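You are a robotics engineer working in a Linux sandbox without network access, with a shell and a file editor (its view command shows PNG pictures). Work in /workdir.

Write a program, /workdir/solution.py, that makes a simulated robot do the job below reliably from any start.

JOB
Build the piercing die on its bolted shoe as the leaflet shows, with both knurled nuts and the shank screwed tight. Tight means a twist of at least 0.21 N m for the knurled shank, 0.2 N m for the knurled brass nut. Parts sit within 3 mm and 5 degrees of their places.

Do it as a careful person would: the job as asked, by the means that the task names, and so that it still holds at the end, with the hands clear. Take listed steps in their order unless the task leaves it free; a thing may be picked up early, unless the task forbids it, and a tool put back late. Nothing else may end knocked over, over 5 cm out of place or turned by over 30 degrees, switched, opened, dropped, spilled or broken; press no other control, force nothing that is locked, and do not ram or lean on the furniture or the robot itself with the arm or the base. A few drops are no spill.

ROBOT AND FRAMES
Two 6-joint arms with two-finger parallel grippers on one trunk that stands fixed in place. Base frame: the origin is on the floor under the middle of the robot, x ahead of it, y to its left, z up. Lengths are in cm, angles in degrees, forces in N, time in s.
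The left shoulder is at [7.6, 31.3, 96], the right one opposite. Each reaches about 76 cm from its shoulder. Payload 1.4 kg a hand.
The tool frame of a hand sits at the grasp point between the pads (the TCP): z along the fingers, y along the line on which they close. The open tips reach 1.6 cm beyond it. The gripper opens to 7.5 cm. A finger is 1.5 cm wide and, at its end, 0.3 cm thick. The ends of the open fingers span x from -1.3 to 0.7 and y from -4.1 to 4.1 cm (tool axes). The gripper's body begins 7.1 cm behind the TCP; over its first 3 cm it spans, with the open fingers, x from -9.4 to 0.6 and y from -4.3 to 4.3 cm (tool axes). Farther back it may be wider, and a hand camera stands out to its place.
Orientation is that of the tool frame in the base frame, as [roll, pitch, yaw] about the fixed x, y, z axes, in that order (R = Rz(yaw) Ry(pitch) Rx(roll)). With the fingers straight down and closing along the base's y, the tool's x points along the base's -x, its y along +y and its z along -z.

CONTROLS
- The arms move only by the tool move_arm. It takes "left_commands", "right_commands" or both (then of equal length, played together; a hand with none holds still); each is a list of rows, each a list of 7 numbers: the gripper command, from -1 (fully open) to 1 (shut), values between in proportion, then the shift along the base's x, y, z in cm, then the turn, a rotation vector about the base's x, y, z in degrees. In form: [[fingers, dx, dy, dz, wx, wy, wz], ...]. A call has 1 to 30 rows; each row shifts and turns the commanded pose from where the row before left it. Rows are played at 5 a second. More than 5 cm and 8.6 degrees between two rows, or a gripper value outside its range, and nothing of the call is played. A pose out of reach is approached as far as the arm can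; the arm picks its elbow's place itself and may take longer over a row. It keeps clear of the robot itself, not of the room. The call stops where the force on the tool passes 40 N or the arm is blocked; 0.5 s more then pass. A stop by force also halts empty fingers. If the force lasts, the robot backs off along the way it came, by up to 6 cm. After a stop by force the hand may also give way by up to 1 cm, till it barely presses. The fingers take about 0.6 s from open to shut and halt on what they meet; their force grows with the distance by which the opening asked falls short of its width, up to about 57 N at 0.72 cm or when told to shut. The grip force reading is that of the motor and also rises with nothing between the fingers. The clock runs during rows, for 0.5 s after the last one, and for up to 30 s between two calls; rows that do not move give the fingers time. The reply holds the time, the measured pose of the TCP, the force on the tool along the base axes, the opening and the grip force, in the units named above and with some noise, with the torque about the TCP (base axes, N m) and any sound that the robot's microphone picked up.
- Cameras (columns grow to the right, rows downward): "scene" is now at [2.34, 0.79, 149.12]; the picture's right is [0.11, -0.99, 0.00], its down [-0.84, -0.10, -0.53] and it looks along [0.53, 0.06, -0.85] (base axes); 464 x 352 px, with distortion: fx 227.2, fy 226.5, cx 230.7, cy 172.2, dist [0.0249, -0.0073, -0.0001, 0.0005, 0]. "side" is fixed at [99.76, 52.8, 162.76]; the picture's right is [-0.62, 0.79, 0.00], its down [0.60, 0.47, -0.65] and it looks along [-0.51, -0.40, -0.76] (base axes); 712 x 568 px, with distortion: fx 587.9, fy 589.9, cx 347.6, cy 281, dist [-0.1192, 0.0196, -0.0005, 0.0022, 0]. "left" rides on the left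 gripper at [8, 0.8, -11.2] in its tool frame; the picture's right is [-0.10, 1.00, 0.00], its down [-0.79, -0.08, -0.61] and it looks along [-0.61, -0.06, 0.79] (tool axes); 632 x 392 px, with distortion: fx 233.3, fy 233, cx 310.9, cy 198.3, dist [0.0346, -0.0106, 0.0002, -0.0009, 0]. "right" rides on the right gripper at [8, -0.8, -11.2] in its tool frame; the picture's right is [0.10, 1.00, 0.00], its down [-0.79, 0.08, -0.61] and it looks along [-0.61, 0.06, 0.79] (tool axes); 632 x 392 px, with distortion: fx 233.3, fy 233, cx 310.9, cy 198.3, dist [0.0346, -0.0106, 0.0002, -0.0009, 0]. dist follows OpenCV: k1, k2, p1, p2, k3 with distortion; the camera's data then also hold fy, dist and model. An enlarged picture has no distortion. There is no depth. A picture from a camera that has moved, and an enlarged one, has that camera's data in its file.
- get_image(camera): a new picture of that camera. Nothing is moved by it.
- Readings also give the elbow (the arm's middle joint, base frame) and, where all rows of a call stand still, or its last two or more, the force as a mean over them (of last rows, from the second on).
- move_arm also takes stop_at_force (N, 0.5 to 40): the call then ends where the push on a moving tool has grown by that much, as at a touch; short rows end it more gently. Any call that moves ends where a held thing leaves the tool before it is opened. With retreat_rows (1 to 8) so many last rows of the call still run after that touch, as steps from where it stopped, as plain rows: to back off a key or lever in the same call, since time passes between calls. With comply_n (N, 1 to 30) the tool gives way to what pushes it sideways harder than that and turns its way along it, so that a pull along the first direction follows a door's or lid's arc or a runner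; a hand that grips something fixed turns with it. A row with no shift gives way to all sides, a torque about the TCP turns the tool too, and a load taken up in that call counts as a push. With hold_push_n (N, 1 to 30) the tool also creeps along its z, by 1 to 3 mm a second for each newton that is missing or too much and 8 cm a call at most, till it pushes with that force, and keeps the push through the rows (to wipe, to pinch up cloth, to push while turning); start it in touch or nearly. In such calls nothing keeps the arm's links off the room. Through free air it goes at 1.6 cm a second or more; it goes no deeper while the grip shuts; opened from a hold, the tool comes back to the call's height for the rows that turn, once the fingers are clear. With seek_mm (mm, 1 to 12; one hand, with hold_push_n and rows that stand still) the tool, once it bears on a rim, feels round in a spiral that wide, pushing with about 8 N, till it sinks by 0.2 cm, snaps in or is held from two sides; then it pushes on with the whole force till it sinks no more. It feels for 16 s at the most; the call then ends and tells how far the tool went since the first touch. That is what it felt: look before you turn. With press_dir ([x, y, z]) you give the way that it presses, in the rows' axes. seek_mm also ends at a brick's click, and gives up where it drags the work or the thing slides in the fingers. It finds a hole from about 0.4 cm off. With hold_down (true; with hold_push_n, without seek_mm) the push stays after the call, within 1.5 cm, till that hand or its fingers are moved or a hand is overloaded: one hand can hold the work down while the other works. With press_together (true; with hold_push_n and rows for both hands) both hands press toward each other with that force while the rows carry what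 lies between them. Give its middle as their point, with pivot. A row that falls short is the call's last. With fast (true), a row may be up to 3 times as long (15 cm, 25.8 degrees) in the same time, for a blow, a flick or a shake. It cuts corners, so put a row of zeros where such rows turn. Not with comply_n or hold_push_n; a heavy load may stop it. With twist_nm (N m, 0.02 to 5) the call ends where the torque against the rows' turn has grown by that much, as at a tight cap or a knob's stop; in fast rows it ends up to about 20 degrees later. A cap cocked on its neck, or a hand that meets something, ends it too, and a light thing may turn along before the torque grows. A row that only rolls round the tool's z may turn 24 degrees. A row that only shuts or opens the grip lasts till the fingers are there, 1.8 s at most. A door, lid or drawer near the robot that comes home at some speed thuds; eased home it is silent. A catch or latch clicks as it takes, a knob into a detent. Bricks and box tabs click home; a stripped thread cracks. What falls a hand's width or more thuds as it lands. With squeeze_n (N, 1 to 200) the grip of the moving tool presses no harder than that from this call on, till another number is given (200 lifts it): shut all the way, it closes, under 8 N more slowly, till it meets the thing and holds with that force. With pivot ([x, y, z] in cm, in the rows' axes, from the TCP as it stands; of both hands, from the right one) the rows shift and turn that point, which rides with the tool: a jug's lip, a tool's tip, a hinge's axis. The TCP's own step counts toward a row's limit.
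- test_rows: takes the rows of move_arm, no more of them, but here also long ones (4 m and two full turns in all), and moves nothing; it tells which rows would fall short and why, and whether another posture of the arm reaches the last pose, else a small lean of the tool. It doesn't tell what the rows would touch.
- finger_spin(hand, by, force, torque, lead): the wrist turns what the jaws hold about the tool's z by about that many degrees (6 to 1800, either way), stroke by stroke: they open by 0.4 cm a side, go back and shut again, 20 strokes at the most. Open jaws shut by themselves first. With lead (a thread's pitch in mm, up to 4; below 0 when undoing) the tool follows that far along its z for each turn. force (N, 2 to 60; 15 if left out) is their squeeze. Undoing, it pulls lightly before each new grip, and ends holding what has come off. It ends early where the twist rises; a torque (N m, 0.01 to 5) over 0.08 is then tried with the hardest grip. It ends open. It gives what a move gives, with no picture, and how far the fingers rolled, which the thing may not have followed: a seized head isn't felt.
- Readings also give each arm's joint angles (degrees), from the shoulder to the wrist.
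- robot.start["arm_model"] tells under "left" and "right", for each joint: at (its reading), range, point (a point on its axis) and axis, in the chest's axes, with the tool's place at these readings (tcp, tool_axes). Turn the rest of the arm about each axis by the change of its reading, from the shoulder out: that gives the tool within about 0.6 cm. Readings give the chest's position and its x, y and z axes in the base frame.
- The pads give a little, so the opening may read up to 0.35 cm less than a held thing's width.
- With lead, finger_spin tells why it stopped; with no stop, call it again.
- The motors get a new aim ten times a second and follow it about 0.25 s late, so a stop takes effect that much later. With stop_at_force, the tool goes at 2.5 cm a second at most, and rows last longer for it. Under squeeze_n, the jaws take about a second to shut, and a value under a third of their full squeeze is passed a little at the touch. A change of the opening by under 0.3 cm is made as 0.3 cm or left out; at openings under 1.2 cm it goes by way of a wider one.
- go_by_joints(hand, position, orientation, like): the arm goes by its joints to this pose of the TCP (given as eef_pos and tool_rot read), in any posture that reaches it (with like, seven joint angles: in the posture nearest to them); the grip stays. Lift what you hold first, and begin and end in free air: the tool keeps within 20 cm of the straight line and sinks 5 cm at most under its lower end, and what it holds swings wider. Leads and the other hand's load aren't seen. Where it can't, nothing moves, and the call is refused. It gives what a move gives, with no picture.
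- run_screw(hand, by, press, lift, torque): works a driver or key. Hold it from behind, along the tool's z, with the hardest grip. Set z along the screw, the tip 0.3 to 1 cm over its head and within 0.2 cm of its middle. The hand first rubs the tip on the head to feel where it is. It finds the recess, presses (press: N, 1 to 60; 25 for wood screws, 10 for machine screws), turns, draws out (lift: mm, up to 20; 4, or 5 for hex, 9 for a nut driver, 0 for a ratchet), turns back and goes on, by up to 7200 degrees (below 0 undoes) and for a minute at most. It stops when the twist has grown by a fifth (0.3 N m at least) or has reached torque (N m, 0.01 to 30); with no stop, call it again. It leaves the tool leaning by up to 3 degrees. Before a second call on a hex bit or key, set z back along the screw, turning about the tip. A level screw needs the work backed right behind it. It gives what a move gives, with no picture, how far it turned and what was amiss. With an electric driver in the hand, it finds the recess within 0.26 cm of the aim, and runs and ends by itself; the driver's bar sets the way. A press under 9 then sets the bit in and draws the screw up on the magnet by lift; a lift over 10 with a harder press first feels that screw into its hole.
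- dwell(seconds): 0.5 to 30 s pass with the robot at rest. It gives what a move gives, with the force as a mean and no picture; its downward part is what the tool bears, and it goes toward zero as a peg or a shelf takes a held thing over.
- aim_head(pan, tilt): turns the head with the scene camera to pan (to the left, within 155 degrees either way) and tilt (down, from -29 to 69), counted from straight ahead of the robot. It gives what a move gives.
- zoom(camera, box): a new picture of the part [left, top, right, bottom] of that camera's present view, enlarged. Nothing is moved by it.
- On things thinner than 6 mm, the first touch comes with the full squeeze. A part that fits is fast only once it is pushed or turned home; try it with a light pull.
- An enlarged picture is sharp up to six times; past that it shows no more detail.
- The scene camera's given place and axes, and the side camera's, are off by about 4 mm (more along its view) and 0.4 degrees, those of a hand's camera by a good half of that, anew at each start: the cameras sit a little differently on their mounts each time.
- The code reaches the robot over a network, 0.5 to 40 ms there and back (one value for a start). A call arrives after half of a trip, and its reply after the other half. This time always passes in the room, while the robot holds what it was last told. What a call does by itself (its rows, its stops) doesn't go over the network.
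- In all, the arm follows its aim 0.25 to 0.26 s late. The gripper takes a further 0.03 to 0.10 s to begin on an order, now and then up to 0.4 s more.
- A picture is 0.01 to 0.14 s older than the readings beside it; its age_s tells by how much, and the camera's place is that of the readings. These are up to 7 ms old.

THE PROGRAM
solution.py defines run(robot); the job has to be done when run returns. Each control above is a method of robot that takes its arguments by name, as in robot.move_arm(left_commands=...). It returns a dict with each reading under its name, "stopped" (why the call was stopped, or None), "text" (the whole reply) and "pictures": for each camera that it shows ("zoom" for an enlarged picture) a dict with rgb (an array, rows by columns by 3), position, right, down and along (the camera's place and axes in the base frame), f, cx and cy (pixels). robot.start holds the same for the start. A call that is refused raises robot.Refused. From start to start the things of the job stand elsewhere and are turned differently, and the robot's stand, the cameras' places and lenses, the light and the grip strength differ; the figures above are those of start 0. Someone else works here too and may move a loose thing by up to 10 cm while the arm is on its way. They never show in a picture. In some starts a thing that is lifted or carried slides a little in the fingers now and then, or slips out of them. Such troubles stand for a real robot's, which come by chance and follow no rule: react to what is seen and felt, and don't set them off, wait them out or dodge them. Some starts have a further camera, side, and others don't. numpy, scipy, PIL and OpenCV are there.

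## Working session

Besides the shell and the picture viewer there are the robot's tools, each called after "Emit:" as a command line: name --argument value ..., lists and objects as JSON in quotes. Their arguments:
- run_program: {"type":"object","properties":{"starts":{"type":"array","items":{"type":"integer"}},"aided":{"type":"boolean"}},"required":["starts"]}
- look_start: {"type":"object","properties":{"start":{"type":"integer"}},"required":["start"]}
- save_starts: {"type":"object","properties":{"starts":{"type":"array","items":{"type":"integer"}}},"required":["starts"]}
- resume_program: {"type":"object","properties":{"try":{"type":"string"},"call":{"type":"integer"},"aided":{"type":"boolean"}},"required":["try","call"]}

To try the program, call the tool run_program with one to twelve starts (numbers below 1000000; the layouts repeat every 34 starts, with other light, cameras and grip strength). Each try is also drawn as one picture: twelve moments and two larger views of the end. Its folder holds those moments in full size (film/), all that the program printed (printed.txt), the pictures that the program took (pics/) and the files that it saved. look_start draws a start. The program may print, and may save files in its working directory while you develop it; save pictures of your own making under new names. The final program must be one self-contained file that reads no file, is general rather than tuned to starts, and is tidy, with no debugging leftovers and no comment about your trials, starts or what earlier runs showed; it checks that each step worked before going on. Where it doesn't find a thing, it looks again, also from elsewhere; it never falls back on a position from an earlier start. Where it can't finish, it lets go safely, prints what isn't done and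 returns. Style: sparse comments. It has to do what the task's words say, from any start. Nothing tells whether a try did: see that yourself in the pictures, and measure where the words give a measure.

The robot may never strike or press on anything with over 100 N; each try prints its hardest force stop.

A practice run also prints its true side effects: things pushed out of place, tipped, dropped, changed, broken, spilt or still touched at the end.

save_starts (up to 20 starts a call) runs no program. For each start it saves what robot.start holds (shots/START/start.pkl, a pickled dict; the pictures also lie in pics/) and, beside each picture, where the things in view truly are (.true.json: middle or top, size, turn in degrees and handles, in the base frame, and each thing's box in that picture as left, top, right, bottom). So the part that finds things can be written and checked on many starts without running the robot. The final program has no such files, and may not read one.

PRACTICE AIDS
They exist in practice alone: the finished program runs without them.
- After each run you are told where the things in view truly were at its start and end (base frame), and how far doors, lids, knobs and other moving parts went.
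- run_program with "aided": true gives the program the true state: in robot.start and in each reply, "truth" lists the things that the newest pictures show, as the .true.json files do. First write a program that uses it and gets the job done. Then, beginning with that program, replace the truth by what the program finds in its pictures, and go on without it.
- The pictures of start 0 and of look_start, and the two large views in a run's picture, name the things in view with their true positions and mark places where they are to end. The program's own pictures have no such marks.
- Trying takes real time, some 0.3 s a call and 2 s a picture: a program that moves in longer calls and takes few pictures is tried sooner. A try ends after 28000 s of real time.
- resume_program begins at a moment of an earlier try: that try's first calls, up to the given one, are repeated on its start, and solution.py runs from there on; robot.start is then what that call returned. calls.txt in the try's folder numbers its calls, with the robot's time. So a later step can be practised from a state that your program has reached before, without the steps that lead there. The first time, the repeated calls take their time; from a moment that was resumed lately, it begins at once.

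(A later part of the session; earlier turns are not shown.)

```bash
cd /workdir; cat src/c_fit.py; cat src/d_find.py
```

```text
# ---------------------------------------------------------------- fitting models to pictures

class View:
    """An undistorted picture and the pose of its camera."""

    def __init__(self, pic):
        self.f, self.centre = pic['f'], np.array([pic['cx'], pic['cy']])
        rgb = np.ascontiguousarray(pic['rgb'])
        if pic.get('dist') is not None:
            lens = np.array([[self.f, 0, pic['cx']], [0, pic.get('fy', self.f), pic['cy']], [0, 0, 1]])
            square = np.array([[self.f, 0, pic['cx']], [0, self.f, pic['cy']], [0, 0, 1]])
            rgb = cv2.undistort(rgb, lens, np.array(pic['dist'], float), None, square)
        u, _, v = np.linalg.svd(np.c_[pic['right'], pic['down'], pic['along']])
        self.pose = frame(pic['position'], u @ v)
        self.rgb = rgb
        self.size = np.array(rgb.shape[1::-1])
        soft = cv2.GaussianBlur(rgb.astype(np.float32), (0, 0), .8)
        self.tones = cv2.transform(soft, np.array([[.33, .34, .33], [.75, -.75, 0], [.4, .4, -.8]]))
        rows = self.tones[::4]
        grain = np.median((norm(np.diff(rows, axis=1)) / (rows[:, 1:, 0] + 25))[rows[:, 1:, 0] > 0])
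        self.faint = max(.012, 1.6 * grain)

    @property
    def eye(self):
        return self.pose[:3, 3]

    def project(self, P):
        C = apply(inv(self.pose), P)
        return C[..., :2] / np.maximum(C[..., 2:], 1e-3) * self.f + self.centre

    def ray(self, uv):
        uv = (np.asarray(uv, float) - self.centre) / self.f
        return np.concatenate([uv, np.ones(uv.shape[:-1] + (1,))], -1) @ self.pose[:3, :3].T

    def on_level(self, uv, z):
        d = self.ray(uv)
        return self.eye + d * ((z - self.eye[2]) / np.minimum(d[..., 2:], -1e-3))

    def inside(self, uv, margin=3):
        return np.all((uv > margin) & (uv < self.size - 1 - margin), -1)

    def normals(self, P, D):
        along = unit(self.project(P + .01 * D) - self.project(P))
        return np.c_[-along[:, 1], along[:, 0]]

    @cached_property
    def edges(self):
        """Edge direction at doubled angle, saturated in contrast."""
        gx, gy = (cv2.Sobel(self.tones, -1, *d) for d in ((1, 0), (0, 1)))
        scale = (8 * (self.tones[..., 0] + 25)) ** 2
        xx, yy, xy = (np.einsum('ijk,ijk->ij', a, b) / scale for a, b in ((gx, gx), (gy, gy), (gx, gy)))
        around = cv2.GaussianBlur(xx + yy, (0, 0), 2.5)
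        return np.dstack([xx - yy, 2 * xy]) / (.5 * (xx + yy) + around + np.float32(1.5 * self.faint) ** 2)[..., None]

    def nearest_edges(self, uv, n, reach):
        step = .5 if reach <= 4 else 1.0
        offsets = np.arange(-reach - 2 * step, reach + 2.1 * step, step)
        line = uv[:, None] + offsets[:, None] * n[:, None]
        along = 1.3 * np.c_[-n[:, 1], n[:, 0]][:, None]
        tones = sum(sample(self.tones, line + k * along) for k in (-1, 0, 1)) / 3
        slope = norm(tones[:, 2:] - tones[:, :-2]) / (2 * step)
        a, b, c = slope[:, :-2], slope[:, 1:-1], slope[:, 2:]
        contrast = b / (tones[:, 2:-2, 0] + 25)
        place = offsets[2:-2] + step * .5 * (a - c) / np.minimum(a - 2 * b + c, -1e-6)
        clear = contrast ** 2 / (contrast ** 2 + (2 * self.faint) ** 2)
        merit = ((b >= a) & (b > c) & (contrast > self.faint)) * clear * np.exp(-(place / reach) ** 2 * 1.5)
        rows, best = np.arange(len(uv)), merit.argmax(1)
        found = merit[rows, best] > 0
        return np.where(found, place[rows, best], 0), found * clear[rows, best]


def sample(image, uv):
    shape = uv.shape[:-1]
    uv = uv.reshape(-1, 2).astype(np.float32)
    rows = np.zeros((len(uv) // 512 + 1, 512, 2), np.float32)
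    rows.reshape(-1, 2)[:len(uv)] = uv
    got = cv2.remap(image, rows, None, cv2.INTER_LINEAR, borderMode=cv2.BORDER_REPLICATE)
    return got.reshape(len(rows) * 512, -1)[:len(uv)].reshape(shape + image.shape[2:])


def support(field, uv, n):
    """How well the edges of a picture run along model points with normals n, point by point."""
    both = sample(field, uv)
    return both[..., 0] * (n[:, 0] ** 2 - n[:, 1] ** 2) + both[..., 1] * 2 * n[:, 0] * n[:, 1]


def outline(view, body, others=(), spacing=4.0):
    """Points (body frame) on those edges of a body that a view shows, and the edges' directions."""
    step = spacing * norm(body.middle - view.eye) / view.f
    P, D = body.edges(view.eye, step)
    W = apply(body.pose, P)
    keep = view.inside(view.project(W)) & ((W - view.eye) @ view.pose[:3, 2] > 2)
    P, D, W = P[keep], D[keep], W[keep]
    for other in others:
        if other is not body and len(P):
            keep = ~other.hides(W, view.eye, .1 if other.name == 'hand' else -.015)
            P, D, W = P[keep], D[keep], W[keep]
    return P, D


def drawn(view, body, P, D, pose=None):
    pose = body.pose if pose is None else pose
    W = apply(pose, P)
    return view.project(W), view.normals(W, D @ pose[:3, :3].T)


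def match(view, body, others=()):
    """Mean edge support of a body as it is posed, and the number of points behind it."""
    P, D = outline(view, body, others, 2.5)
    if len(P) < 8:
        return 0.0, len(P)
    uv, n = drawn(view, body, P, D)
    return float(np.max([support(view.edges, uv + k * n, n) for k in (-.7, 0, .7)], 0).mean()), len(P)


def slide(field, uv, n, reach, blur):
    """Edge support for every shift of a drawn outline within reach (pixels)."""
    low = np.floor(uv.min(0)).astype(int) - int(2 * blur)
    size = np.ceil(uv.max(0)).astype(int) - low + 1 + int(2 * blur)
    at = np.rint(uv - low).astype(int)
    stencil = np.zeros((size[1], size[0], 2), np.float32)
    np.add.at(stencil, (at[:, 1], at[:, 0]), np.c_[n[:, 0] ** 2 - n[:, 1] ** 2, 2 * n[:, 0] * n[:, 1]] / len(uv))
    move = np.float32([[1, 0, reach - low[0]], [0, 1, reach - low[1]]])
    window = cv2.warpAffine(field, move, tuple(int(s) for s in size + 2 * reach), flags=cv2.INTER_NEAREST)
    return cv2.matchTemplate(window, cv2.GaussianBlur(stencil, (0, 0), blur), cv2.TM_CCORR)


def peak(score):
    _, best, _, at = cv2.minMaxLoc(score)
    return best, np.array(at, float)


def likeliest(view, shape, poses, count, reach=2.5):
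    """The few of many poses whose outlines fit a view best, each shifted level by up to so many cm to where it does."""
    scale, found = .4, []
    field = cv2.resize(view.edges, None, fx=scale, fy=scale, interpolation=cv2.INTER_AREA)
    for pose in poses:
        body = Body(shape, pose)
        P, D = outline(view, body)
        if len(P) > 15:
            uv, n = drawn(view, body, P, D)
            pixels = int(reach * scale * view.f / norm(body.middle - view.eye))
            score, at = peak(slide(field, (uv + .5) * scale - .5, n, pixels, 1.5))
            found.append((score, shifted(pose, view.on_level(view.project(body.middle) + (at - pixels) / scale, body.middle[2]) - body.middle)))
    return [pose for _, pose in sorted(found, key=lambda hit: -hit[0])[:count]]


def offset(body):
    """Shift of the pivot and turn that have led a loosened body away from where it was expected."""
    return difference(body.expected, body.pose, body.pivot)


def sensitivity(view, W, n, body, movers):
    """How far points W of a body move in a picture, along n, for each shift and turn of the movers."""
    C = apply(inv(view.pose), W)
    pull = np.c_[n, -(n * C[:, :2]).sum(1) / C[:, 2]] * (view.f / C[:, 2:]) @ view.pose[:3, :3].T
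    J = np.zeros((len(W), len(movers), 6))
    for k, mover in enumerate(movers):
        sign = int(mover is body or body in mover.riders) - int(view in mover.riders)
        if sign:
            J[:, k] = sign * np.c_[pull, np.radians(np.cross(W - apply(mover.pose, mover.pivot), pull))]
    return J.reshape(len(W), -1)


def advance(movers, step):
    for mover, d in zip(movers, step.reshape(-1, 6)):
        mover.move_to(nudged(mover.pose, d, apply(mover.pose, mover.pivot)))


def refine(views, bodies, others=(), reaches=(6, 4, 3, 2, 1.5, 1.5), hand=None):
    """Moves the loosened bodies, and the hand that the views ride on, till the bodies' edges lie on those of the views."""
    movers = [b for b in [*bodies, hand] if b is not None and b.give is not None]
    prior = block_diag(*(np.linalg.inv(b.give) for b in movers))
    everything = [*bodies, *(o for o in others if o not in bodies)]
    for k, reach in enumerate(reaches):
        if k % 3 == 0:
            lines = [(v, b, *outline(v, b, everything)) for v in views for b in bodies]
        rows = [(np.zeros((1, len(prior))), [0.], [0.])]
        for view, body, P, D in lines:
            if len(P) >= 4:
                uv, n = drawn(view, body, P, D)
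                miss, weight = view.nearest_edges(uv, n, reach)
                rows.append((sensitivity(view, apply(body.pose, P), n, body, movers), miss, weight / max(1, len(P) / 120)))
        J, miss, weight = (np.concatenate(v) for v in zip(*rows))
        back = -prior @ np.concatenate([offset(b) for b in movers])
        step, noise = np.zeros(len(prior)), max(.5, reach / 3)
        for _ in range(4):
            w = weight / (1 + ((miss - J @ step) / noise) ** 2) / (3 * noise) ** 2
            info = prior + J.T @ (J * w[:, None])
            step = np.linalg.solve(info, back + J.T @ (w * miss))
        advance(movers, step)
    spread = np.linalg.inv(info)
    for k, mover in enumerate(movers):
        mover.spread = spread[6 * k:6 * k + 6, 6 * k:6 * k + 6]


def agreement(view, bodies, others):
    found = [match(view, b, [*bodies, *others]) for b in bodies]
    return sum(score * count for score, count in found) / max(sum(count for _, count in found), 40)


def lock_on(view, bodies, others=(), hand=None):
    """Searches a view over all the leeway of the bodies and the hand, fits there, and tells how well."""
    movers = [b for b in [*bodies, hand] if b is not None and b.give is not None]
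    lines = [(b, *outline(view, b, [*bodies, *others])) for b in bodies]
    lines = [(*drawn(view, b, P, D), np.stack([sensitivity(view, apply(b.pose, P), np.tile(e, (len(P), 1)), b, movers)
                                               for e in np.eye(2)], 1)) for b, P, D in lines if len(P)]
    if sum(len(line[0]) for line in lines) < 15:
        return 0.0
    uv, n, G = (np.concatenate(v) for v in zip(*lines))
    give, mean = block_diag(*(b.give for b in movers)), G.mean(0)
    drift = mean @ give @ mean.T + np.eye(2)
    gain = give @ mean.T @ np.linalg.inv(drift)
    draws = np.random.default_rng(0).multivariate_normal(np.zeros(len(give)), give - gain @ mean @ give, 60, check_valid='ignore')
    draws[0] = 0
    warp = np.sqrt(np.mean(((G @ draws.T) * n[..., None]).sum(1) ** 2))
    scale = float(np.clip(2 / warp, .25, .7))
    field = cv2.resize(view.edges, None, fx=scale, fy=scale, interpolation=cv2.INTER_AREA)
    reach = int(min(3.5 * np.sqrt(drift.diagonal().max()) + 4, 260) * scale)
    grid = np.stack(np.meshgrid(*[np.arange(-reach, reach + 1) / scale] * 2), -1)
    likely = np.exp(-((grid @ np.linalg.inv(drift)) * grid).sum(-1) / 40).astype(np.float32)
    peaks = []
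    for draw in draws[:int(np.clip(8 * (warp * scale) ** 2, 4, 60))]:
        score, at = peak(slide(field, (uv + G @ draw + .5) * scale - .5, n, reach, 1.2) * likely)
        peaks.append((score, draw + gain @ (at - reach) / scale))
    things = movers + [rider for mover in movers for rider in mover.riders]

    def state():
        return [(thing, thing.pose, getattr(thing, 'expected', None)) for thing in things]

    def restore(saved):
        for thing, pose, expected in saved:
            thing.pose, thing.expected = pose, expected

    start, tried = state(), []
    for _, step in sorted(peaks, key=lambda p: -p[0])[:5] + [(0, 0 * draws[0])]:
        restore(start)
        advance(movers, step)
        refine([view], bodies, others, (12, 9, 7, 5, 3, 2) if scale < .4 else (6, 4, 3, 2), hand)
        strain = sum(offset(b) @ np.linalg.solve(b.give, offset(b)) for b in movers if b is hand or len(movers) == 1)
        tried.append((agreement(view, bodies, others) - min(.004 * strain, .1), state()))
        if tried[-1][0] > .8:
            break
    score, best = max(tried, key=lambda t: t[0])
    restore(best)
    return score


# ---------------------------------------------------------------- finding things

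CELL, CORNER, CELLS = .2, np.array([-10., -100.]), (550, 1000)
BENCH = np.array([[16, -95.], [78, 95.]])


def cells(P):
    at = ((P[..., :2] - CORNER) / CELL).astype(int)
    return np.clip(at[..., 0], 0, CELLS[0] - 1), np.clip(at[..., 1], 0, CELLS[1] - 1)


def relief(bodies):
    """The height of the table and all that is on it, cell by cell."""
    heights = np.full(CELLS, TABLE, np.float32)
    for body in bodies:
        P = body.points()
        np.maximum.at(heights, cells(P), P[:, 2].astype(np.float32))
    return heights


def disc(radius):
    return cv2.getStructuringElement(cv2.MORPH_ELLIPSE, (2 * round(radius) + 1,) * 2)


class Overview(View):
    """Pictures from one place, joined into one that looks straight down, with maps of its colours."""

    SCALE = 12.0

    def __init__(self, views):
        eye, (low, high) = views[0].eye, BENCH
        f, (cy, cx) = self.SCALE * (eye[2] - TABLE), (high - eye[:2]) * self.SCALE
        size = tuple(int(s) for s in (high - low)[::-1] * self.SCALE)
        total = np.zeros(size[::-1] + (4,), np.float32)
        for view in views:
            free = np.pad(np.ones(view.size[::-1] - 2, np.uint8), 1)
            weight = np.minimum(cv2.distanceTransform(free, cv2.DIST_L2, 3), 10)[..., None]
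            lens = np.array([[view.f, 0, view.centre[0]], [0, view.f, view.centre[1]], [0, 0, 1]])
            H = np.array([[f, 0, cx], [0, f, cy], [0, 0, 1]]) @ np.array([-Y, -X, -Z]) @ view.pose[:3, :3] @ np.linalg.inv(lens)
            total += cv2.warpPerspective(np.dstack([view.rgb * weight, weight]), H, size, flags=cv2.INTER_CUBIC)
        rgb = np.clip(total[..., :3] / np.maximum(total[..., 3:], .1), 0, 255).astype(np.uint8)
        super().__init__(dict(rgb=rgb, f=f, cx=cx, cy=cy, position=eye, right=-Y, down=-X, along=-Z))
        self.seen = total[..., 3] > 1
        self.hues = -np.diff(np.log(cv2.GaussianBlur(rgb, (0, 0), 1) + np.float32(4)), axis=2)
        hues = self.hues[::3, ::3][self.seen[::3, ::3]]
        woody = hues[(hues[:, 1] > .1) & (hues[:, 1] < .6)]
        self.hues -= np.median(woody if len(woody) else hues, 0)
        self.tints = {name: np.clip(2.5 - 2 * np.hypot(self.hues[..., 0] - a, self.hues[..., 1] - b) / stray, 0, 1) * self.seen
                      for name, (a, b, stray) in TINTS.items()}
        self.strange = np.max([self.tints[name] for name in TINTS if name not in ('wood', 'beech')], 0)

    def table(self):
        """Corners of the table top."""
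        wood = cv2.morphologyEx((self.tints['wood'] > .5).astype(np.uint8), cv2.MORPH_OPEN, np.ones((13, 13)))
        rim = max(cv2.findContours(wood, cv2.RETR_EXTERNAL, cv2.CHAIN_APPROX_SIMPLE)[0], key=cv2.contourArea)
        return self.on_level(cv2.convexHull(rim)[:, 0], TABLE)

    def keep_to(self, corners):
        self.corners = corners
        top, over = (self.within(P) for P in (corners, np.vstack([corners, corners + 5 * Z])))
        self.strange *= cv2.erode(top, disc(8))
        for tint in self.tints.values():
            tint *= over

    def within(self, P):
        return cv2.fillConvexPoly(np.zeros(self.seen.shape, np.uint8), cv2.convexHull(self.project(P).astype(np.int32)), 1)

    def leaflet(self):
        """The leaflet's stand, from the lower rim of the largest pale patch at the back."""
        pale = (self.tints['grey'] > .5) & (self.tones[..., 0] > .8 * np.median(self.tones[..., 0][self.tints['wood'] > .5]))
        pale = cv2.morphologyEx(pale.astype(np.uint8), cv2.MORPH_OPEN, np.ones((3, 3)))
        _, labels, stats, _ = cv2.connectedComponentsWithStats(pale)
        back = [k for k in range(1, len(stats)) if stats[k, 2] > 25 * self.SCALE and stats[k, 1] < 5 * self.SCALE]
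        if not back:
            return None
        patch = labels == max(back, key=lambda k: stats[k, 4])
        columns = np.flatnonzero(patch.any(0))
        rim = self.on_level(np.c_[columns, len(patch) - 1 - patch[::-1, columns].argmax(0)], TABLE)
        lines = [(a, unit(b - a)) for a, b in zip(rim[::5], rim[len(rim) // 3::5])]
        on_line = max((rim[norm(np.cross(rim - a, d)) < .25] for a, d in lines), key=len)
        return Body(LEAFLET, flat(*(on_line[0] + on_line[-1]) / 2, heading(on_line[0] - on_line[-1])) @ frame(R=turn(X * 22)))

    def explain(self, body, others=()):
        """Takes a found body's edges and colour out of the search for further things."""
        mask = np.zeros(self.seen.shape, np.uint8)
        uv = np.rint(self.project(apply(body.pose, outline(self, body, others, 1)[0]))).astype(int)
        mask[uv[:, 1], uv[:, 0]] = 1
        self.edges[cv2.dilate(mask, disc(2)) > 0] = 0
        uv = self.project(body.points())
        uv = np.rint(uv[self.inside(uv)]).astype(int)
        mask[uv[:, 1], uv[:, 0]] = 1
        self.strange[cv2.dilate(mask, disc(7)) > 0] = 0
        if body.shape not in (SHOE, BLOCK):
            self.tints[body.shape.tint][cv2.dilate(mask, disc(2)) > 0] = 0

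    def patches(self, tint=None, least=.25):
        """Middles and areas of the patches that no found body explains, largest first."""
        mask = (self.strange * (self.tints[tint] if tint else 1) > .5).astype(np.uint8)
        mask = cv2.morphologyEx(cv2.morphologyEx(mask, cv2.MORPH_OPEN, disc(1)), cv2.MORPH_CLOSE, disc(4))
        _, _, stats, middles = cv2.connectedComponentsWithStats(mask)
        found = zip(middles[1:], stats[1:, 4] / self.SCALE ** 2)
        return sorted((p for p in found if p[1] > least), key=lambda p: -p[1])

    def hints(self, shape, rests, count):
        """Likely places and rests of a shape, by the rims and colour of its top alone, and the middle of each rest's top."""
        coarse = not shape.round
        step = 5 if coarse else 2 if len(rests) > 1 else 1
        field = cv2.GaussianBlur(self.edges, (0, 0), .6 * step + .3).reshape(-1, 2)
        tint = self.tints[shape.tint]
        near = cv2.blur(tint, (int(self.SCALE * (4 if coarse else 1.5)),) * 2)
        spots = np.argwhere(near[::step, ::step] > (.4 if coarse else .2))[:, ::-1] * step
        best, which, tops = np.zeros(len(spots)), np.zeros(len(spots), int), []
        for k, rest in enumerate(rests):
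            body = Body(shape, rest)
            P, D = body.edges(body.middle + 50 * Z, max(.15, shape.radius / 15))
            P, D = apply(rest, P), D @ rest[:3, :3].T
            tops.append(np.array([*body.middle[:2], np.median(P[:, 2])]))
            level = abs(P[:, 2] - tops[k][2]) < .4
            face = body.points(600)
            face = face[face[:, 2] > tops[k][2] - .2][:30]
            scale = -self.f / (self.eye[2] - TABLE - tops[k][2])

            def places(points, spots):
                uv = np.rint((points - tops[k])[:, 1::-1] * scale).astype(int)
                return (spots @ (1, self.size[0]))[:, None] + uv @ (1, self.size[0])

            cover = tint.ravel().take(places(face, spots), mode='clip').mean(1)
            good = np.flatnonzero(cover > (.55 if coarse else .25))
            a, b = D[level, 0], -D[level, 1]
            rims = field.take(places(P[level], spots[good]), 0, mode='clip').reshape(len(good), 2 * len(a))
            score = rims @ np.c_[a * a - b * b, 2 * a * b].ravel().astype(np.float32) / len(a) * np.minimum(cover[good], .8)
            better = score > best[good]
            best[good[better]], which[good[better]] = score[better], k
        found = []
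        while len(found) < count and len(best) and best.max() > .04:
            i = best.argmax()
            found.append((spots[i], which[i]))
            best[norm(spots - spots[i]) < self.SCALE * min(shape.radius * .6, 1.5)] = 0
        return found, tops

    def rate(self, body, others):
        P, D = outline(self, body, others, 2)
        share = len(P) / max(len(outline(self, body, (), 2)[0]), 1)
        uv, n = drawn(self, body, P, D)
        seen = sample(self.seen.astype(np.uint8), uv) > 0
        face = body.points(150)
        face = face[~np.any([o.hides(face, self.eye, 0) for o in others] + [np.zeros(len(face))], 0)]
        if seen.sum() < 12 or len(face) < 10:
            return 0.0
        rims = np.max([support(self.edges, uv + k * n, n) for k in (-.7, 0, .7)], 0)[seen].mean()
        cover = sample(self.tints[body.shape.tint], self.project(face)).mean()
        return rims * min(1, .4 + cover * (3 if body.shape is PILLAR else 1.2)) * min(1, .5 + share * seen.mean())

    def aimed(self, body):
        """Shifts a body by up to 1.5 cm to where its whole outline fits best, and tells how well."""
        P, D = outline(self, body, (), 3)
        if len(P) < 8:
            return 0.0
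        uv, n = drawn(self, body, P, D)
        score, at = peak(slide(self.edges, uv, n, 18, 1.2))
        body.pose = shifted(body.pose, self.on_level(self.project(body.middle) + at - 18, body.middle[2]) - body.middle)
        return score

    def confirms(self, body, others):
        """Whether a body is still in its place, or hidden there."""
        twin = Body(body.shape, body.pose)
        if len(outline(self, twin, others)[0]) < .4 * len(outline(self, twin)[0]):
            return True
        self.aimed(twin)
        refine([self], [twin.loosen(leeway((.3, .3, 0), (0, 0, 3)))], others, (3, 2, 1.5))
        if self.rate(twin, others) < .25:
            return False
        body.pose = twin.pose
        return True

    def search(self, shape, rests, known, count):
        """Fitted and rated bodies of a shape, on the table or on known things."""
        heights, found = relief(known), []
        hints, tops = self.hints(shape, rests, count)
        if shape.round:
            hints += [(uv, 0) for uv, _ in self.patches(shape.tint)[:count] if all(norm(uv - h[0]) > 5 for h in hints)]
        for uv, k in hints:
            levels = np.arange(TABLE + 14, TABLE + .5, -.05)
            below = heights[cells(self.on_level(uv, levels[:, None] + tops[k][2]))]
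            perches = [*below[abs(below - levels) < .04][:1]] if shape.round else []
            for z in [TABLE] + perches:
                tries = range(len(rests)) if shape.round else {k, (k + len(rests) // 2) % len(rests)} if shape is RACK else [k]
                bodies = [Body(shape, shifted(rests[i], self.on_level(uv, z + tops[i][2]) - tops[i])) for i in tries]
                for body in sorted(bodies, key=self.aimed)[-2:] if shape.round or shape is RACK else bodies:
                    near = [o for o in known if norm((o.middle - body.middle)[:2]) < o.shape.radius + shape.radius + 12]
                    refine([self], [body.loosen(leeway((.5, .5, 0), (0, 0, 8)))], near, (4, 3, 2, 1.5) if len(rests) > 1 else (2, 1.5))
                    if inland(self.corners, body.middle) > 0 and not any(clash(body, o) for o in near):
                        found.append((self.rate(body, near), body))
        return found


def inland(corners, p):
    return cv2.pointPolygonTest(corners[:, :2].astype(np.float32), (float(p[0]), float(p[1])), True)


def clash(a, b):
    if norm(a.middle - b.middle) > a.shape.radius + b.shape.radius:
        return False
    small, large = sorted((a, b), key=lambda body: body.shape.radius)
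    P = small.points(300)
    return np.mean(large.distance(P) < -.15) > .04 or (large.shape.round and np.mean(
        norm(np.cross(P - large.position, large.axis)) < large.shape.grip.width / 2) > .5 and abs(a.middle - b.middle)[2] < 1.5)


def rests_of(shape, upset=False):
    """The kinds of pose in which a shape may rest on a level top at the origin: as it is laid out, or also after a fall."""
    if not shape.round:
        return [[flat(0, 0, 0, yaw) for yaw in np.arange(0, 360 if shape is RACK else 180, 40 / shape.radius)]]
    kinds = [[np.eye(4)]]
    if upset and shape not in REVERSIBLE:
        kinds.append([frame(shape.high[2] * Z) @ hinge(1, 180)])
    if shape in (SHANK, PIN) or upset and shape is not DISC:
        yaws = np.arange(0, 180 if shape in REVERSIBLE else 360, min(20, 25 / shape.radius))
        kinds.append([flat(0, 0, 0, yaw) @ shape.lying for yaw in yaws])
    return kinds


def take_overview(robot, pan=0, tilt=57):
    robot.aim_head(pan=pan, tilt=tilt)
    whole = View(robot.get_image(camera='scene')['pictures']['scene'])
    uv = whole.project(np.stack(np.meshgrid(np.arange(19, 77, 2.), np.arange(-82, 83, 2.), TABLE + 1), -1).reshape(-1, 3))
    uv = uv[whole.inside(uv, -4)]
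    (w, h), tiles = whole.size * whole.f / 1100, []
    for top in np.arange(max(uv[:, 1].min() - 6, 0), uv[:, 1].max(), h - 4):
        band = np.clip(uv[abs(uv[:, 1] - top - h / 2) < h / 2 + 6, 0], 0, whole.size[0])
        top = min(top, whole.size[1] - h)
        for left in np.linspace(band.min(), band.max() - w, int((np.ptp(band) - 4) / (w - 4)) + 1):
            box = np.round([left, top, left + w, top + h], 1).tolist()
            tiles.append(View(robot.zoom(camera='scene', box=box)['pictures']['zoom']))
    overview = Overview(tiles)
    overview.keep_to(overview.table())
    return overview


def find_parts(overview, known, wanted, upset=False, ghosts=()):
    """Finds as many as it can of the wanted shapes, the plain ones first so that they explain their edges."""
    known, wanted, found = list(known), list(wanted), []

    def offer(score, body):
        haunted = any(g.shape is body.shape and norm(g.middle - body.middle) < .8 for g in ghosts)
        if score > .3 and body.shape in wanted and not haunted and not any(clash(body, other) for other in known):
            note('  found %s %.2f' % (body.name, score), body.position, body.axis)  # dev
            wanted.remove(body.shape)
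            found.append(body)
            known.append(body)
            overview.explain(body, known)

    def racked(shape):
        for rack in [body for body in known if body.shape is RACK]:
            for x, bore in RACK_HOLES:
                if shape in wanted and 0 < bore - shape.solids[0].outside[1, 1] < .2:
                    body = Body(shape, rack.pose @ frame((x, 0, .6))).loosen(leeway((.1, .1, 0), (2, 2, 0)), Z)
                    refine([overview], [body], known, (4, 3, 2, 1.5))
                    yield overview.rate(body, known) + .05, body

    for body in known:
        overview.explain(body, known)
    for group in ([SHOE], [RACK], [PILLAR, PUNCH], [HOLDER], [STRIPPER], [BLOCK], [DISC, SPRING, SPACER, BUSH, NUT, SHANK], [BUTTON], [PIN]):
        rated = [hit for shape in group if shape in (PILLAR, PUNCH) for hit in racked(shape)]
        rated += [hit for shape in group if shape in wanted and (upset or shape not in (PILLAR, PUNCH)) for rests in rests_of(shape, upset)
                  for hit in overview.search(shape, rests, known, wanted.count(shape) + 4)]
        for hit in sorted(rated, key=lambda hit: -hit[0]):
            offer(*hit)
    return found
```

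```bash
cd /workdir; cat tools/lib.py tools/build.py tools/tr.py tools/ed.py; cat /tmp/cal.py; ls runs; ls runs/013_start0 | head -30; cat src/x_ik.py
```

```text
import sys,time;sys.path.insert(0,'/workdir/tools')
from common import *
for _f in sorted(glob.glob('/workdir/src/[a-w]_*.py')): exec(compile(open(_f).read(),_f,'exec'))
def overlay(view,bodies,others=(),sc=1,labels=None):
    im=cv2.resize(view.rgb,None,fx=sc,fy=sc,interpolation=cv2.INTER_CUBIC) if sc!=1 else view.rgb.copy()
    for k,b in enumerate(bodies):
        P,_=outline(view,b,list(bodies)+list(others),3)
        for u,v in (view.project(apply(b.pose,P))+.5)*sc-.5 if len(P) else []:
            im[int(round(v)),int(round(u))]=(255,0,255) if b.give is not None else (0,255,255)
        if labels: cv2.putText(im,labels[k],tuple(int(x) for x in view.project(b.middle)*sc+(12,-12)),0,.45,(255,255,255))
    return im
SH={s.name:s for s in (SHOE,RACK,LEAFLET,BLOCK,STRIPPER,HOLDER,BUTTON,PIN,SPACER,NUT,PILLAR,SPRING,BUSH,PUNCH,DISC,SHANK)}
def calib(items,make,D,names,reaches=(6,4,3,2,2,1.5,1.5),rest=None):
    """items: (view, body(loosened), others); make(D)->solids"""
    for reach in reaches:
        S=Shape('x',make(D));n=len(names);H=np.zeros((n,n));g=np.zeros(n)
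        for v,b,oth in items:
            b.shape=S;refine([v],[b],oth,(reach,reach))
            step=2.5*norm(b.middle-v.eye)/v.f*1.00037
            eye=apply(inv(b.pose),v.eye)
            def pts(S): return [np.vstack(x) for x in zip(*[e for s in S for e in s.edges(eye,step)])]
            P,Dd=pts(S.solids);W=apply(b.pose,P)
            keep=~np.any([crosses(s,P,eye,-.015) for s in S.solids],0)&v.inside(v.project(W))
            for o in oth: keep&=~o.hides(W,v.eye,.1 if o.name=='hand' else -.015)
            uv,nn=drawn(v,b,P,Dd);miss,w=v.nearest_edges(uv,nn,reach);w=w*keep/(1+(miss/max(.5,reach/3))**2)/3
            J=[]
            for k in range(6):
                d=np.zeros(6);d[k]=1e-3
                J.append(((v.project(apply(nudged(b.pose,d,apply(b.pose,b.pivot)),P))-uv)*nn).sum(1)/1e-3)
            for nm in names:
                d=dict(D);d[nm]+=1e-6;P2=pts(make(d))[0]
                J.append(((v.project(apply(b.pose,P2))-uv)*nn).sum(1)/1e-6 if P2.shape==P.shape else 0*miss)
            J=np.array(J).T;pr=np.linalg.inv(b.give);A=J.T@(J*w[:,None]);A[:6,:6]+=pr;r=J.T@(w*miss);r[:6]-=pr@offset(b)
            K=np.linalg.solve(A[:6,:6],A[:6,6:]);H+=A[6:,6:]-A[6:,:6]@K;g+=r[6:]-K.T@r[:6]
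        d=np.linalg.solve(H+np.eye(n)*20,g)
        for nm,x in zip(names,d): D[nm]=float(D[nm]+x)
    sd=np.sqrt(np.diag(np.linalg.inv(H+np.eye(n))))
    print(len(items),' '.join('%s=%.3f(%.3f)'%(nm,D[nm],s) for nm,s in zip(names,sd)))
def nudge_to(v,b,others,reach,blur=1.5):
    P,Dd=outline(v,b,others,2.5)
    if len(P)<12: return 0
    uv,n=drawn(v,b,P,Dd);s,at=peak(slide(v.edges,uv,n,reach,blur))
    c=b.middle;b.pose=shifted(b.pose,v.on_level(v.project(c)+at-reach,c[2])-c);return s
def note(*a): print(*a)
def trace(*a): pass
def load_trace(path):
    d=pickle.load(open(path,'rb'));T=d['pose']
    v=View(dict(rgb=cv2.imdecode(d['png'],1),f=d['f'],cx=d['centre'][0],cy=d['centre'][1],position=T[:3,3],right=T[:3,0],down=T[:3,1],along=T[:3,2]))
    def un(t):
        b=Body(hand_shape(t[5]) if t[0]=='hand' else SH[t[0]],t[1]);b.give,b.expected,b.pivot=t[2:5];return b
    return v,[un(t) for t in d['bodies']],[un(t) for t in d['others']]
import glob,sys,re
mode=sys.argv[1] if len(sys.argv)>1 else 'dev'
parts=[f for f in sorted(glob.glob('/workdir/src/[a-w]_*.py'))]
txt=''.join(open(f).read() for f in parts)
if mode=='final':
    txt=''.join(l for l in txt.splitlines(True) if not l.rstrip().endswith('# dev'))
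else:
    txt+=open('/workdir/src/dev_main.py').read()
    if mode!='dev': txt+=open('/workdir/src/%s.py'%mode).read()
open('/workdir/solution.py','w').write(txt);compile(txt,'solution.py','exec');print(len(txt.splitlines()),'lines')
import sys;sys.path.insert(0,'/workdir/tools')
from common import *
run=sys.argv[1];fs=[f for a in sys.argv[2:] for f in sorted(glob.glob('/workdir/runs/%s/tr/%04d_*.jpg'%((a.split(':')[0],int(a.split(':')[1])) if ':' in a else (run,int(a)))))]
print([f.split('/')[-1] for f in fs]);montage([cv2.imread(f)[...,::-1] for f in fs],2,sc=float(os.environ.get('SC',1)))
def sub(path,*pairs):
    path='/workdir/src/'+path;s=open(path).read()
    for a,b in pairs:
        assert s.count(a)==1,(path,a,s.count(a));s=s.replace(a,b)
    open(path,'w').write(s)
def between(path,a,b,new):
    path='/workdir/src/'+path;s=open(path).read();assert s.count(a)==1,(a,s.count(a));i=s.index(a);j=s.index(b,i+1) if b else len(s)
    open(path,'w').write(s[:i]+new+s[j:])
exec(open('/workdir/tools/lib.py').read())
from collections import defaultdict
IDX=defaultdict(list)
for f in sorted(glob.glob('/workdir/runs/01[1-9]_start*/tr/*_seat.pkl')+glob.glob('/workdir/runs/01[1-9]_start*/tr/*_look.pkl')):
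    d=pickle.load(open(f,'rb'));IDX[d['bodies'][0][0]].append(f)
def items(n,most=24):
    out=[];fs=IDX[n]
    for f in fs[::max(1,len(fs)//most)]:
        v,B,O=load_trace(f);b=B[0];O=[o for o in O+B[1:] if norm(o.middle-b.middle)<12]
        b.loosen(leeway(.15,1.))
        s=lock_on(v,[b],O)
        if s>.6: b.loosen(leeway(.3,1.));out.append((v,b,O))
    return out
M=dict(
spacer=(lambda D:[Round([(0,D['r']-D['c']),(D['c'],D['r']),(D['h']-D['c'],D['r']),(D['h'],D['r']-D['c'])],[(0,D['b']),(D['h']-D['k'],D['b']),(D['h'],D['b']+D['k'])])],dict(r=1.1,c=.05,h=1.,b=.44,k=.03),'c h b k'),
nut=(lambda D:[Round([(0,D['r']),(D['h'],D['r'])],[(0,D['b']),(D['h']-D['k'],D['b']),(D['h'],D['b']+D['k'])])],dict(r=1.2,h=1.2,b=.42,k=.09),'r b k'),
button=(lambda D:[Round([(0,D['r']-D['c']),(D['c'],D['r']),(D['h']-D['c'],D['r']),(D['h'],D['r']-D['c'])],[(0,D['b']),(D['h'],D['b'])])],dict(r=.8,c=.105,h=1.6,b=.436),'c h b'),
pin=(lambda D:[Round([(0,D['s']-D['e']),(D['e'],D['s']),(D['l']-.01,D['s']),(D['l'],D['r']),(D['h']-D['c'],D['r']),(D['h'],D['r']-D['c'])])],dict(s=.3,e=.06,l=1.2,r=.6,h=2.1,c=.15),'s e l h c'),
bush=(lambda D:[Round([(0,D['R']),(D['f'],D['R']),(D['f']+.01,D['r']),(D['h']-D['c'],D['r']),(D['h'],D['r']-D['c'])],[(0,D['b']),(D['h']-D['k'],D['b']),(D['h'],D['b']+D['k'])])],dict(R=1.7,f=.7,r=1.218,h=2.4,c=.15,b=.828,k=.06),'f r h c b k'),
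pillar=(lambda D:[Round([(0,D['r']-D['e']),(D['e'],D['r']),(D['h']-D['c'],D['r']),(D['h'],D['r']-D['c'])])],dict(r=.8,e=.15,c=.15,h=10.8),'e c h'),
spring=(lambda D:[tube(D['r'],D['h'],D['b'])],dict(r=1.6,h=5.2,b=.913),'r b'),
)
if __name__=='__main__':
  for n in sys.argv[1:]:
    make,D,names=M[n];it=items(n);print(n,end=' ');calib(it,make,D,names.split(),(4,3,2,2,1.5,1.5))
    ims=[]
    for v,b,O in it[::max(1,len(it)//6)][:6]:
        uv=v.project(b.points(400));lo=np.maximum(uv.min(0)-15,0).astype(int);hi=(uv.max(0)+15).astype(int);sc=min(480/(hi-lo).max(),4)
        im=overlay(v,[b],O,sc)[int(lo[1]*sc):int(hi[1]*sc),int(lo[0]*sc):int(hi[0]*sc)];ims.append(np.clip((im/255.)**.7*255,0,255).astype(np.uint8))
    montage(ims,3,'/workdir/pics/cal_%s.png'%n)
001_start0
003_start0
004_start0
004_start1
004_start2
004_start3
004_start4
004_start5
005_start0
005_start34
006_start10
006_start11
006_start12
006_start13
006_start6
006_start7
006_start8
006_start9
007_start0
007_start1
007_start2
007_start3
008_start0
009_start0
009_start2
009_start6
009_start7
010_start2
010_start6
010_start7
011_start0
011_start2
011_start6
011_start7
012_start0
012_start2
012_start6
012_start7
013_start0
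013_start1
013_start3
013_start9
014_start3
calls.txt
film
film.png
log.txt
moves.pkl
pics
printed.txt
solution.py
state
tr


def run(robot):
    robot = Counted(robot)
    for name in ('right', 'left'):
        arm = Arm(robot, name)
        s = -arm.side
        def go(tag, rows, **kw):
            r = robot.move_arm(**{name + '_commands': rows}, **kw)
            a = np.array(r[name + '_joint angles'])
            q = inverse(arm.side, frame(r[name + '_eef_pos'], Rotation.from_euler('xyz', r[name + '_tool_rot'], degrees=True).as_matrix()))
            q[1:4] = a[[1, 3, 4]]
            d = difference(forward(arm.side, q), forward(arm.side, arm.command))
            note('%-10s' % tag, len(rows), 'cmd', arm.command[1:4].round(1), 'lag', (arm.command - q).round(1), 'cart', d.round(2))
        def to(tag, q, n):
            rows = []
            for p in np.linspace(arm.command, q, n + 1)[1:]:
                rows += arm.rows_to(p)
            go(tag, rows)
        zero = [[-1.] + [0.] * 6]
        null = np.array([0, -.53, 1, -.6, 0, 0])
        def probe():
            for _ in range(2): go('zero', zero)
            go('zero10', zero * 10)
            for k in range(3): to('roll', arm.command + np.eye(6)[5] * (2 if k % 2 else -2), 1)
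            go('tiny10', [[-1., 0, 0, .002 * (-1) ** k, 0, 0, 0] for k in range(10)])
            go('small10', [[-1., 0, 0, .05 * (-1) ** k, 0, 0, 0] for k in range(10)])
            to('j2', arm.command + np.eye(6)[1] * 3, 4)
            to('j2', arm.command - np.eye(6)[1] * 3, 4)
        to('up', np.array([-20. * s, 5, 80, 85, 0, 0]), 14)
        to('out', np.array([-20. * s, 40, 44, 76, 0, 0]), 10)
        probe()
        to('null-', arm.command - 10 * null, 1)
        probe()
        to('null+', arm.command + 14 * null, 1)
        probe()
        for k in range(6): to('null-2', arm.command - 2 * null, 1)
        for k in range(6): to('null+2', arm.command + 2 * null, 1)
        to('null-slow', arm.command - 14 * null, 10)
        to('null+slow', arm.command + 14 * null, 10)
        to('back', np.array([-60. * s, 0, 100, 80, 0, 0]), 14)
```

```bash
cd /workdir; for s in 0 9; do echo "=== $s"; grep "^[0-9]* [0-9]* [A-Z]\|^[a-zA-Z]" runs/013_start$s/log.txt | awk '$1+0<1300' | cut -c1-150 | head -62; done
```

```text
=== 0
30 42 BLOCK 0 left cost 0.2 tilt 0 [39.01 13.38 74.  ] [0. 0. 1.] final
49 70 BUTTON -1.6 left cost 0.5 tilt 0 [39.97  1.42 74.  ] [-0. -0.  1.] final
68 95 BUTTON 1.6 left cost 1.0 tilt 0 [49.15 24.08 74.  ] [0. 0. 1.] final
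87 118 PIN 0 left cost 0.2 tilt 0 [38.71 53.59 74.  ] [ 0. -0.  1.] final
119 147 SPACER -4 left cost 0.9 tilt 10 [44.85 43.03 74.  ] [0. 0. 1.] final
167 189 SPACER 4 left cost 0.5 tilt 0 [40.25 27.27 74.  ] [0. 0. 1.] final
189 213 STRIPPER 0 left cost 0.0 tilt 0 [45.6  52.09 74.  ] [0. 0. 1.] final
209 241 NUT -4 left cost 0.8 tilt -5 [43.16 -3.9  74.  ] [-0.  0.  1.] final
279 358 NUT 4 right cost 4.9 tilt 20 [ 60.82 -27.07  74.  ] [ 0. -0.  1.] [36.  9. 74.]
295 385 NUT 4 left cost 0.5 tilt 0 [36.05  9.05 74.  ] [0. 0. 1.] final
354 500 PILLAR -8.5 left cost 3.4 tilt 30 [60.54 46.09 74.6 ] [-0. -0.  1.] final
373 522 PILLAR 8.5 left cost 3.2 tilt 30 [59.07 50.86 74.6 ] [-0.   -0.01  1.  ] final
397 548 SPRING -8.5 right cost 2.8 tilt 25 [ 52.37 -18.15  74.  ] [-0.  0.  1.] final
420 580 SPRING 8.5 right cost 4.0 tilt 0 [ 51.35 -44.81  74.  ] [-0.  0.  1.] [36.  9. 74.]
432 601 SPRING 8.5 left cost 0.5 tilt 0 [36.07  8.98 74.  ] [0. 0. 1.] final
455 634 BUSH -8.5 right cost 3.6 tilt 25 [ 46.59 -33.53  74.  ] [0. 0. 1.] final
474 660 BUSH 8.5 right cost 8.4 tilt 40 [62.59 -2.75 74.  ] [0. 0. 1.] [36.  9. 74.]
488 678 BUSH 8.5 left cost 1.3 tilt 0 [36.03  9.05 74.  ] [0. 0. 1.] final
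bush: the bush slipped out of the fingers
499 698 TROUBLE 
513 703 BUSH 8.5 left cost 1.3 tilt 0 [36.39  8.84 74.  ] [-0.  0.  1.] final
532 728 HOLDER 0 left cost 0.0 tilt 0 [ 34.44 -10.65  74.  ] [ 0. -0.  1.] final
557 762 PUNCH -1.6 left cost 9.1 tilt 25 [61.77 41.78 74.6 ] [-0.   -0.01  1.  ] final
589 797 PUNCH 1.6 left cost 4.6 tilt -25 [62.96 37.99 74.6 ] [-0. -0.  1.] final
punch: out of reach
595 804 TROUBLE 
609 811 PUNCH 1.6 left cost 4.8 tilt -30 [62.84 37.97 74.61] [ 0.01 -0.01  1.  ] final
punch: the fingers missed the punch
619 826 TROUBLE 
633 834 PUNCH 1.6 left cost 6.0 tilt -20 [62.97 38.57 74.61] [0.02 0.01 1.  ] final
637 840 PUNCH 1.6 left cost 7.2 tilt -30 [64.33 39.54 74.6 ] [ 0.   -0.01  1.  ] final
675 877 DISC 0 right cost 4.6 tilt 35 [ 63.   -11.06  74.  ] [ 0. -0.  1.] final
698 909 SHANK 0 left cost 8.0 tilt -45 [45.44 -8.86 75.64] [-0.99 -0.1  -0.1 ] final
shank: the shank did not go in
892 1072 TROUBLE 
911 1083 SHANK 0 left cost 0.1 tilt -5 [36.12  8.45 74.  ] [0. 0. 1.] final
shank: the shank did not go in
1088 1220 TROUBLE 
1107 1231 SHANK 0 left cost 0.2 tilt -5 [38.03 30.07 74.  ] [0. 0. 1.] final
shank: the shank did not go in
1269 1357 TROUBLE 
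1289 1376 SHANK 0 left cost 0.3 tilt -5 [35.92  9.03 74.  ] [0. 0. 1.] final
shank: the shank did not go in
shank: the shank did not go in
shank: the shank did not go in
shank: the shank did not go in
shank: the shank did not go in
shank: the shank did not go in
shank: the shank did not go in
Stopped: the shank could not be fitted
Not done: shank
=== 9
36 42 BLOCK 0 left cost 5.9 tilt 0 [44.34 23.9  74.  ] [ 0. -0.  1.] [41. 12. 74.]
49 64 BLOCK 0 right cost 2.4 tilt -15 [41.05 11.98 74.  ] [0. 0. 1.] final
111 124 BUTTON -1.6 right cost 2.8 tilt 20 [38.79  1.64 74.  ] [ 0. -0.  1.] final
207 194 BUTTON 1.6 left cost 6.1 tilt 0 [50.41 30.95 74.  ] [0. 0. 1.] [43. -7. 74.]
223 222 BUTTON 1.6 right cost 2.6 tilt -15 [43.1 -7.1 74. ] [0. 0. 1.] final
246 256 PIN 0 left cost 3.7 tilt 30 [52.28 40.02 74.  ] [-0. -0.  1.] final
307 309 SPACER -4 left cost 4.4 tilt 0 [50.6 15.6 74. ] [-0. -0.  1.] [43. -7. 74.]
323 331 SPACER -4 right cost 0.9 tilt -10 [42.95 -6.9  74.  ] [0. 0. 1.] final
348 367 SPACER 4 left cost 4.8 tilt 30 [63.68  9.22 74.  ] [0. 0. 1.] final
374 401 STRIPPER 0 left cost 5.5 tilt 15 [44.33 42.59 74.  ] [0. 0. 1.] [43. -7. 74.]
stripper: the stripper slipped out of the fingers
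382 414 TROUBLE 
402 418 STRIPPER 0 left cost 5.5 tilt 15 [44.24 42.61 74.  ] [0. 0. 1.] [43. -7. 74.]
415 439 STRIPPER 0 right cost 1.5 tilt -15 [43.03 -7.03 74.  ] [0. 0. 1.] final
436 475 NUT -4 right cost 0.9 tilt -10 [45.11  1.62 74.  ] [ 0. -0.  1.] final
nut: the nut does not run down its thread
502 556 TROUBLE 
nut: out of reach
526 572 TROUBLE 
nut: out of reach
550 589 TROUBLE 
nut: the fingers came off the knurl
589 629 TROUBLE 
667 728 NUT 4 right cost 2.8 tilt 25 [ 61.51 -43.79  74.  ] [ 0. -0.  1.] final
766 864 PILLAR -8.5 left cost 7.3 tilt 45 [64.43 27.84 74.6 ] [ 0.   -0.01  1.  ] final
790 898 PILLAR 8.5 left cost 3.2 tilt 30 [64.73 32.82 74.6 ] [-0.   -0.01  1.  ] final
808 919 SPRING -8.5 right cost 1.9 tilt -10 [ 45.35 -41.15  74.  ] [-0.  0.  1.] final
832 952 SPRING 8.5 right cost 5.7 tilt 35 [ 62.04 -20.6   74.  ] [-0.  0.  1.] final
854 978 BUSH -8.5 right cost 2.9 tilt -10 [ 54.68 -44.21  74.  ] [ 0. -0.  1.] final
877 1007 BUSH 8.5 right cost 5.7 tilt 35 [ 53.73 -35.87  74.  ] [ 0. -0.  1.] final
899 1034 HOLDER 0 right cost 2.3 tilt 0 [ 40.96 -21.64  74.  ] [ 0. -0.  1.] final
922 1061 PUNCH -1.6 left cost 15.0 tilt 50 [63.93 19.37 74.6 ] [-0.   -0.01  1.  ] final
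punch: the punch did not go in
1152 1240 TROUBLE 
1178 1258 PUNCH -1.6 right cost 4.9 tilt -30 [ 43.56 -25.06  74.  ] [-0. -0.  1.] final
1224 1313 PUNCH 1.6 left cost 9.8 tilt 45 [63.95 23.39 74.6 ] [-0.   -0.01  1.  ] final
1265 1357 DISC 0 right cost 2.0 tilt -20 [ 37.23 -38.7   74.  ] [ 0. -0.  1.] final
1288 1389 SHANK 0 right cost 8.0 tilt -45 [ 72.96 -45.95  75.64] [-0.85  0.51 -0.1 ] final
shank: the shank did not go in
shank: the shank did not go in
shank: the shank did not go in
shank: the shank did not go in
shank: the shank did not go in
shank: the shank did not go in
shank: the shank did not go in
shank: the shank did not go in
shank: the shank did not go in
shank: the shank did not go in
Stopped: the shank could not be fitted
Not done: shank
```

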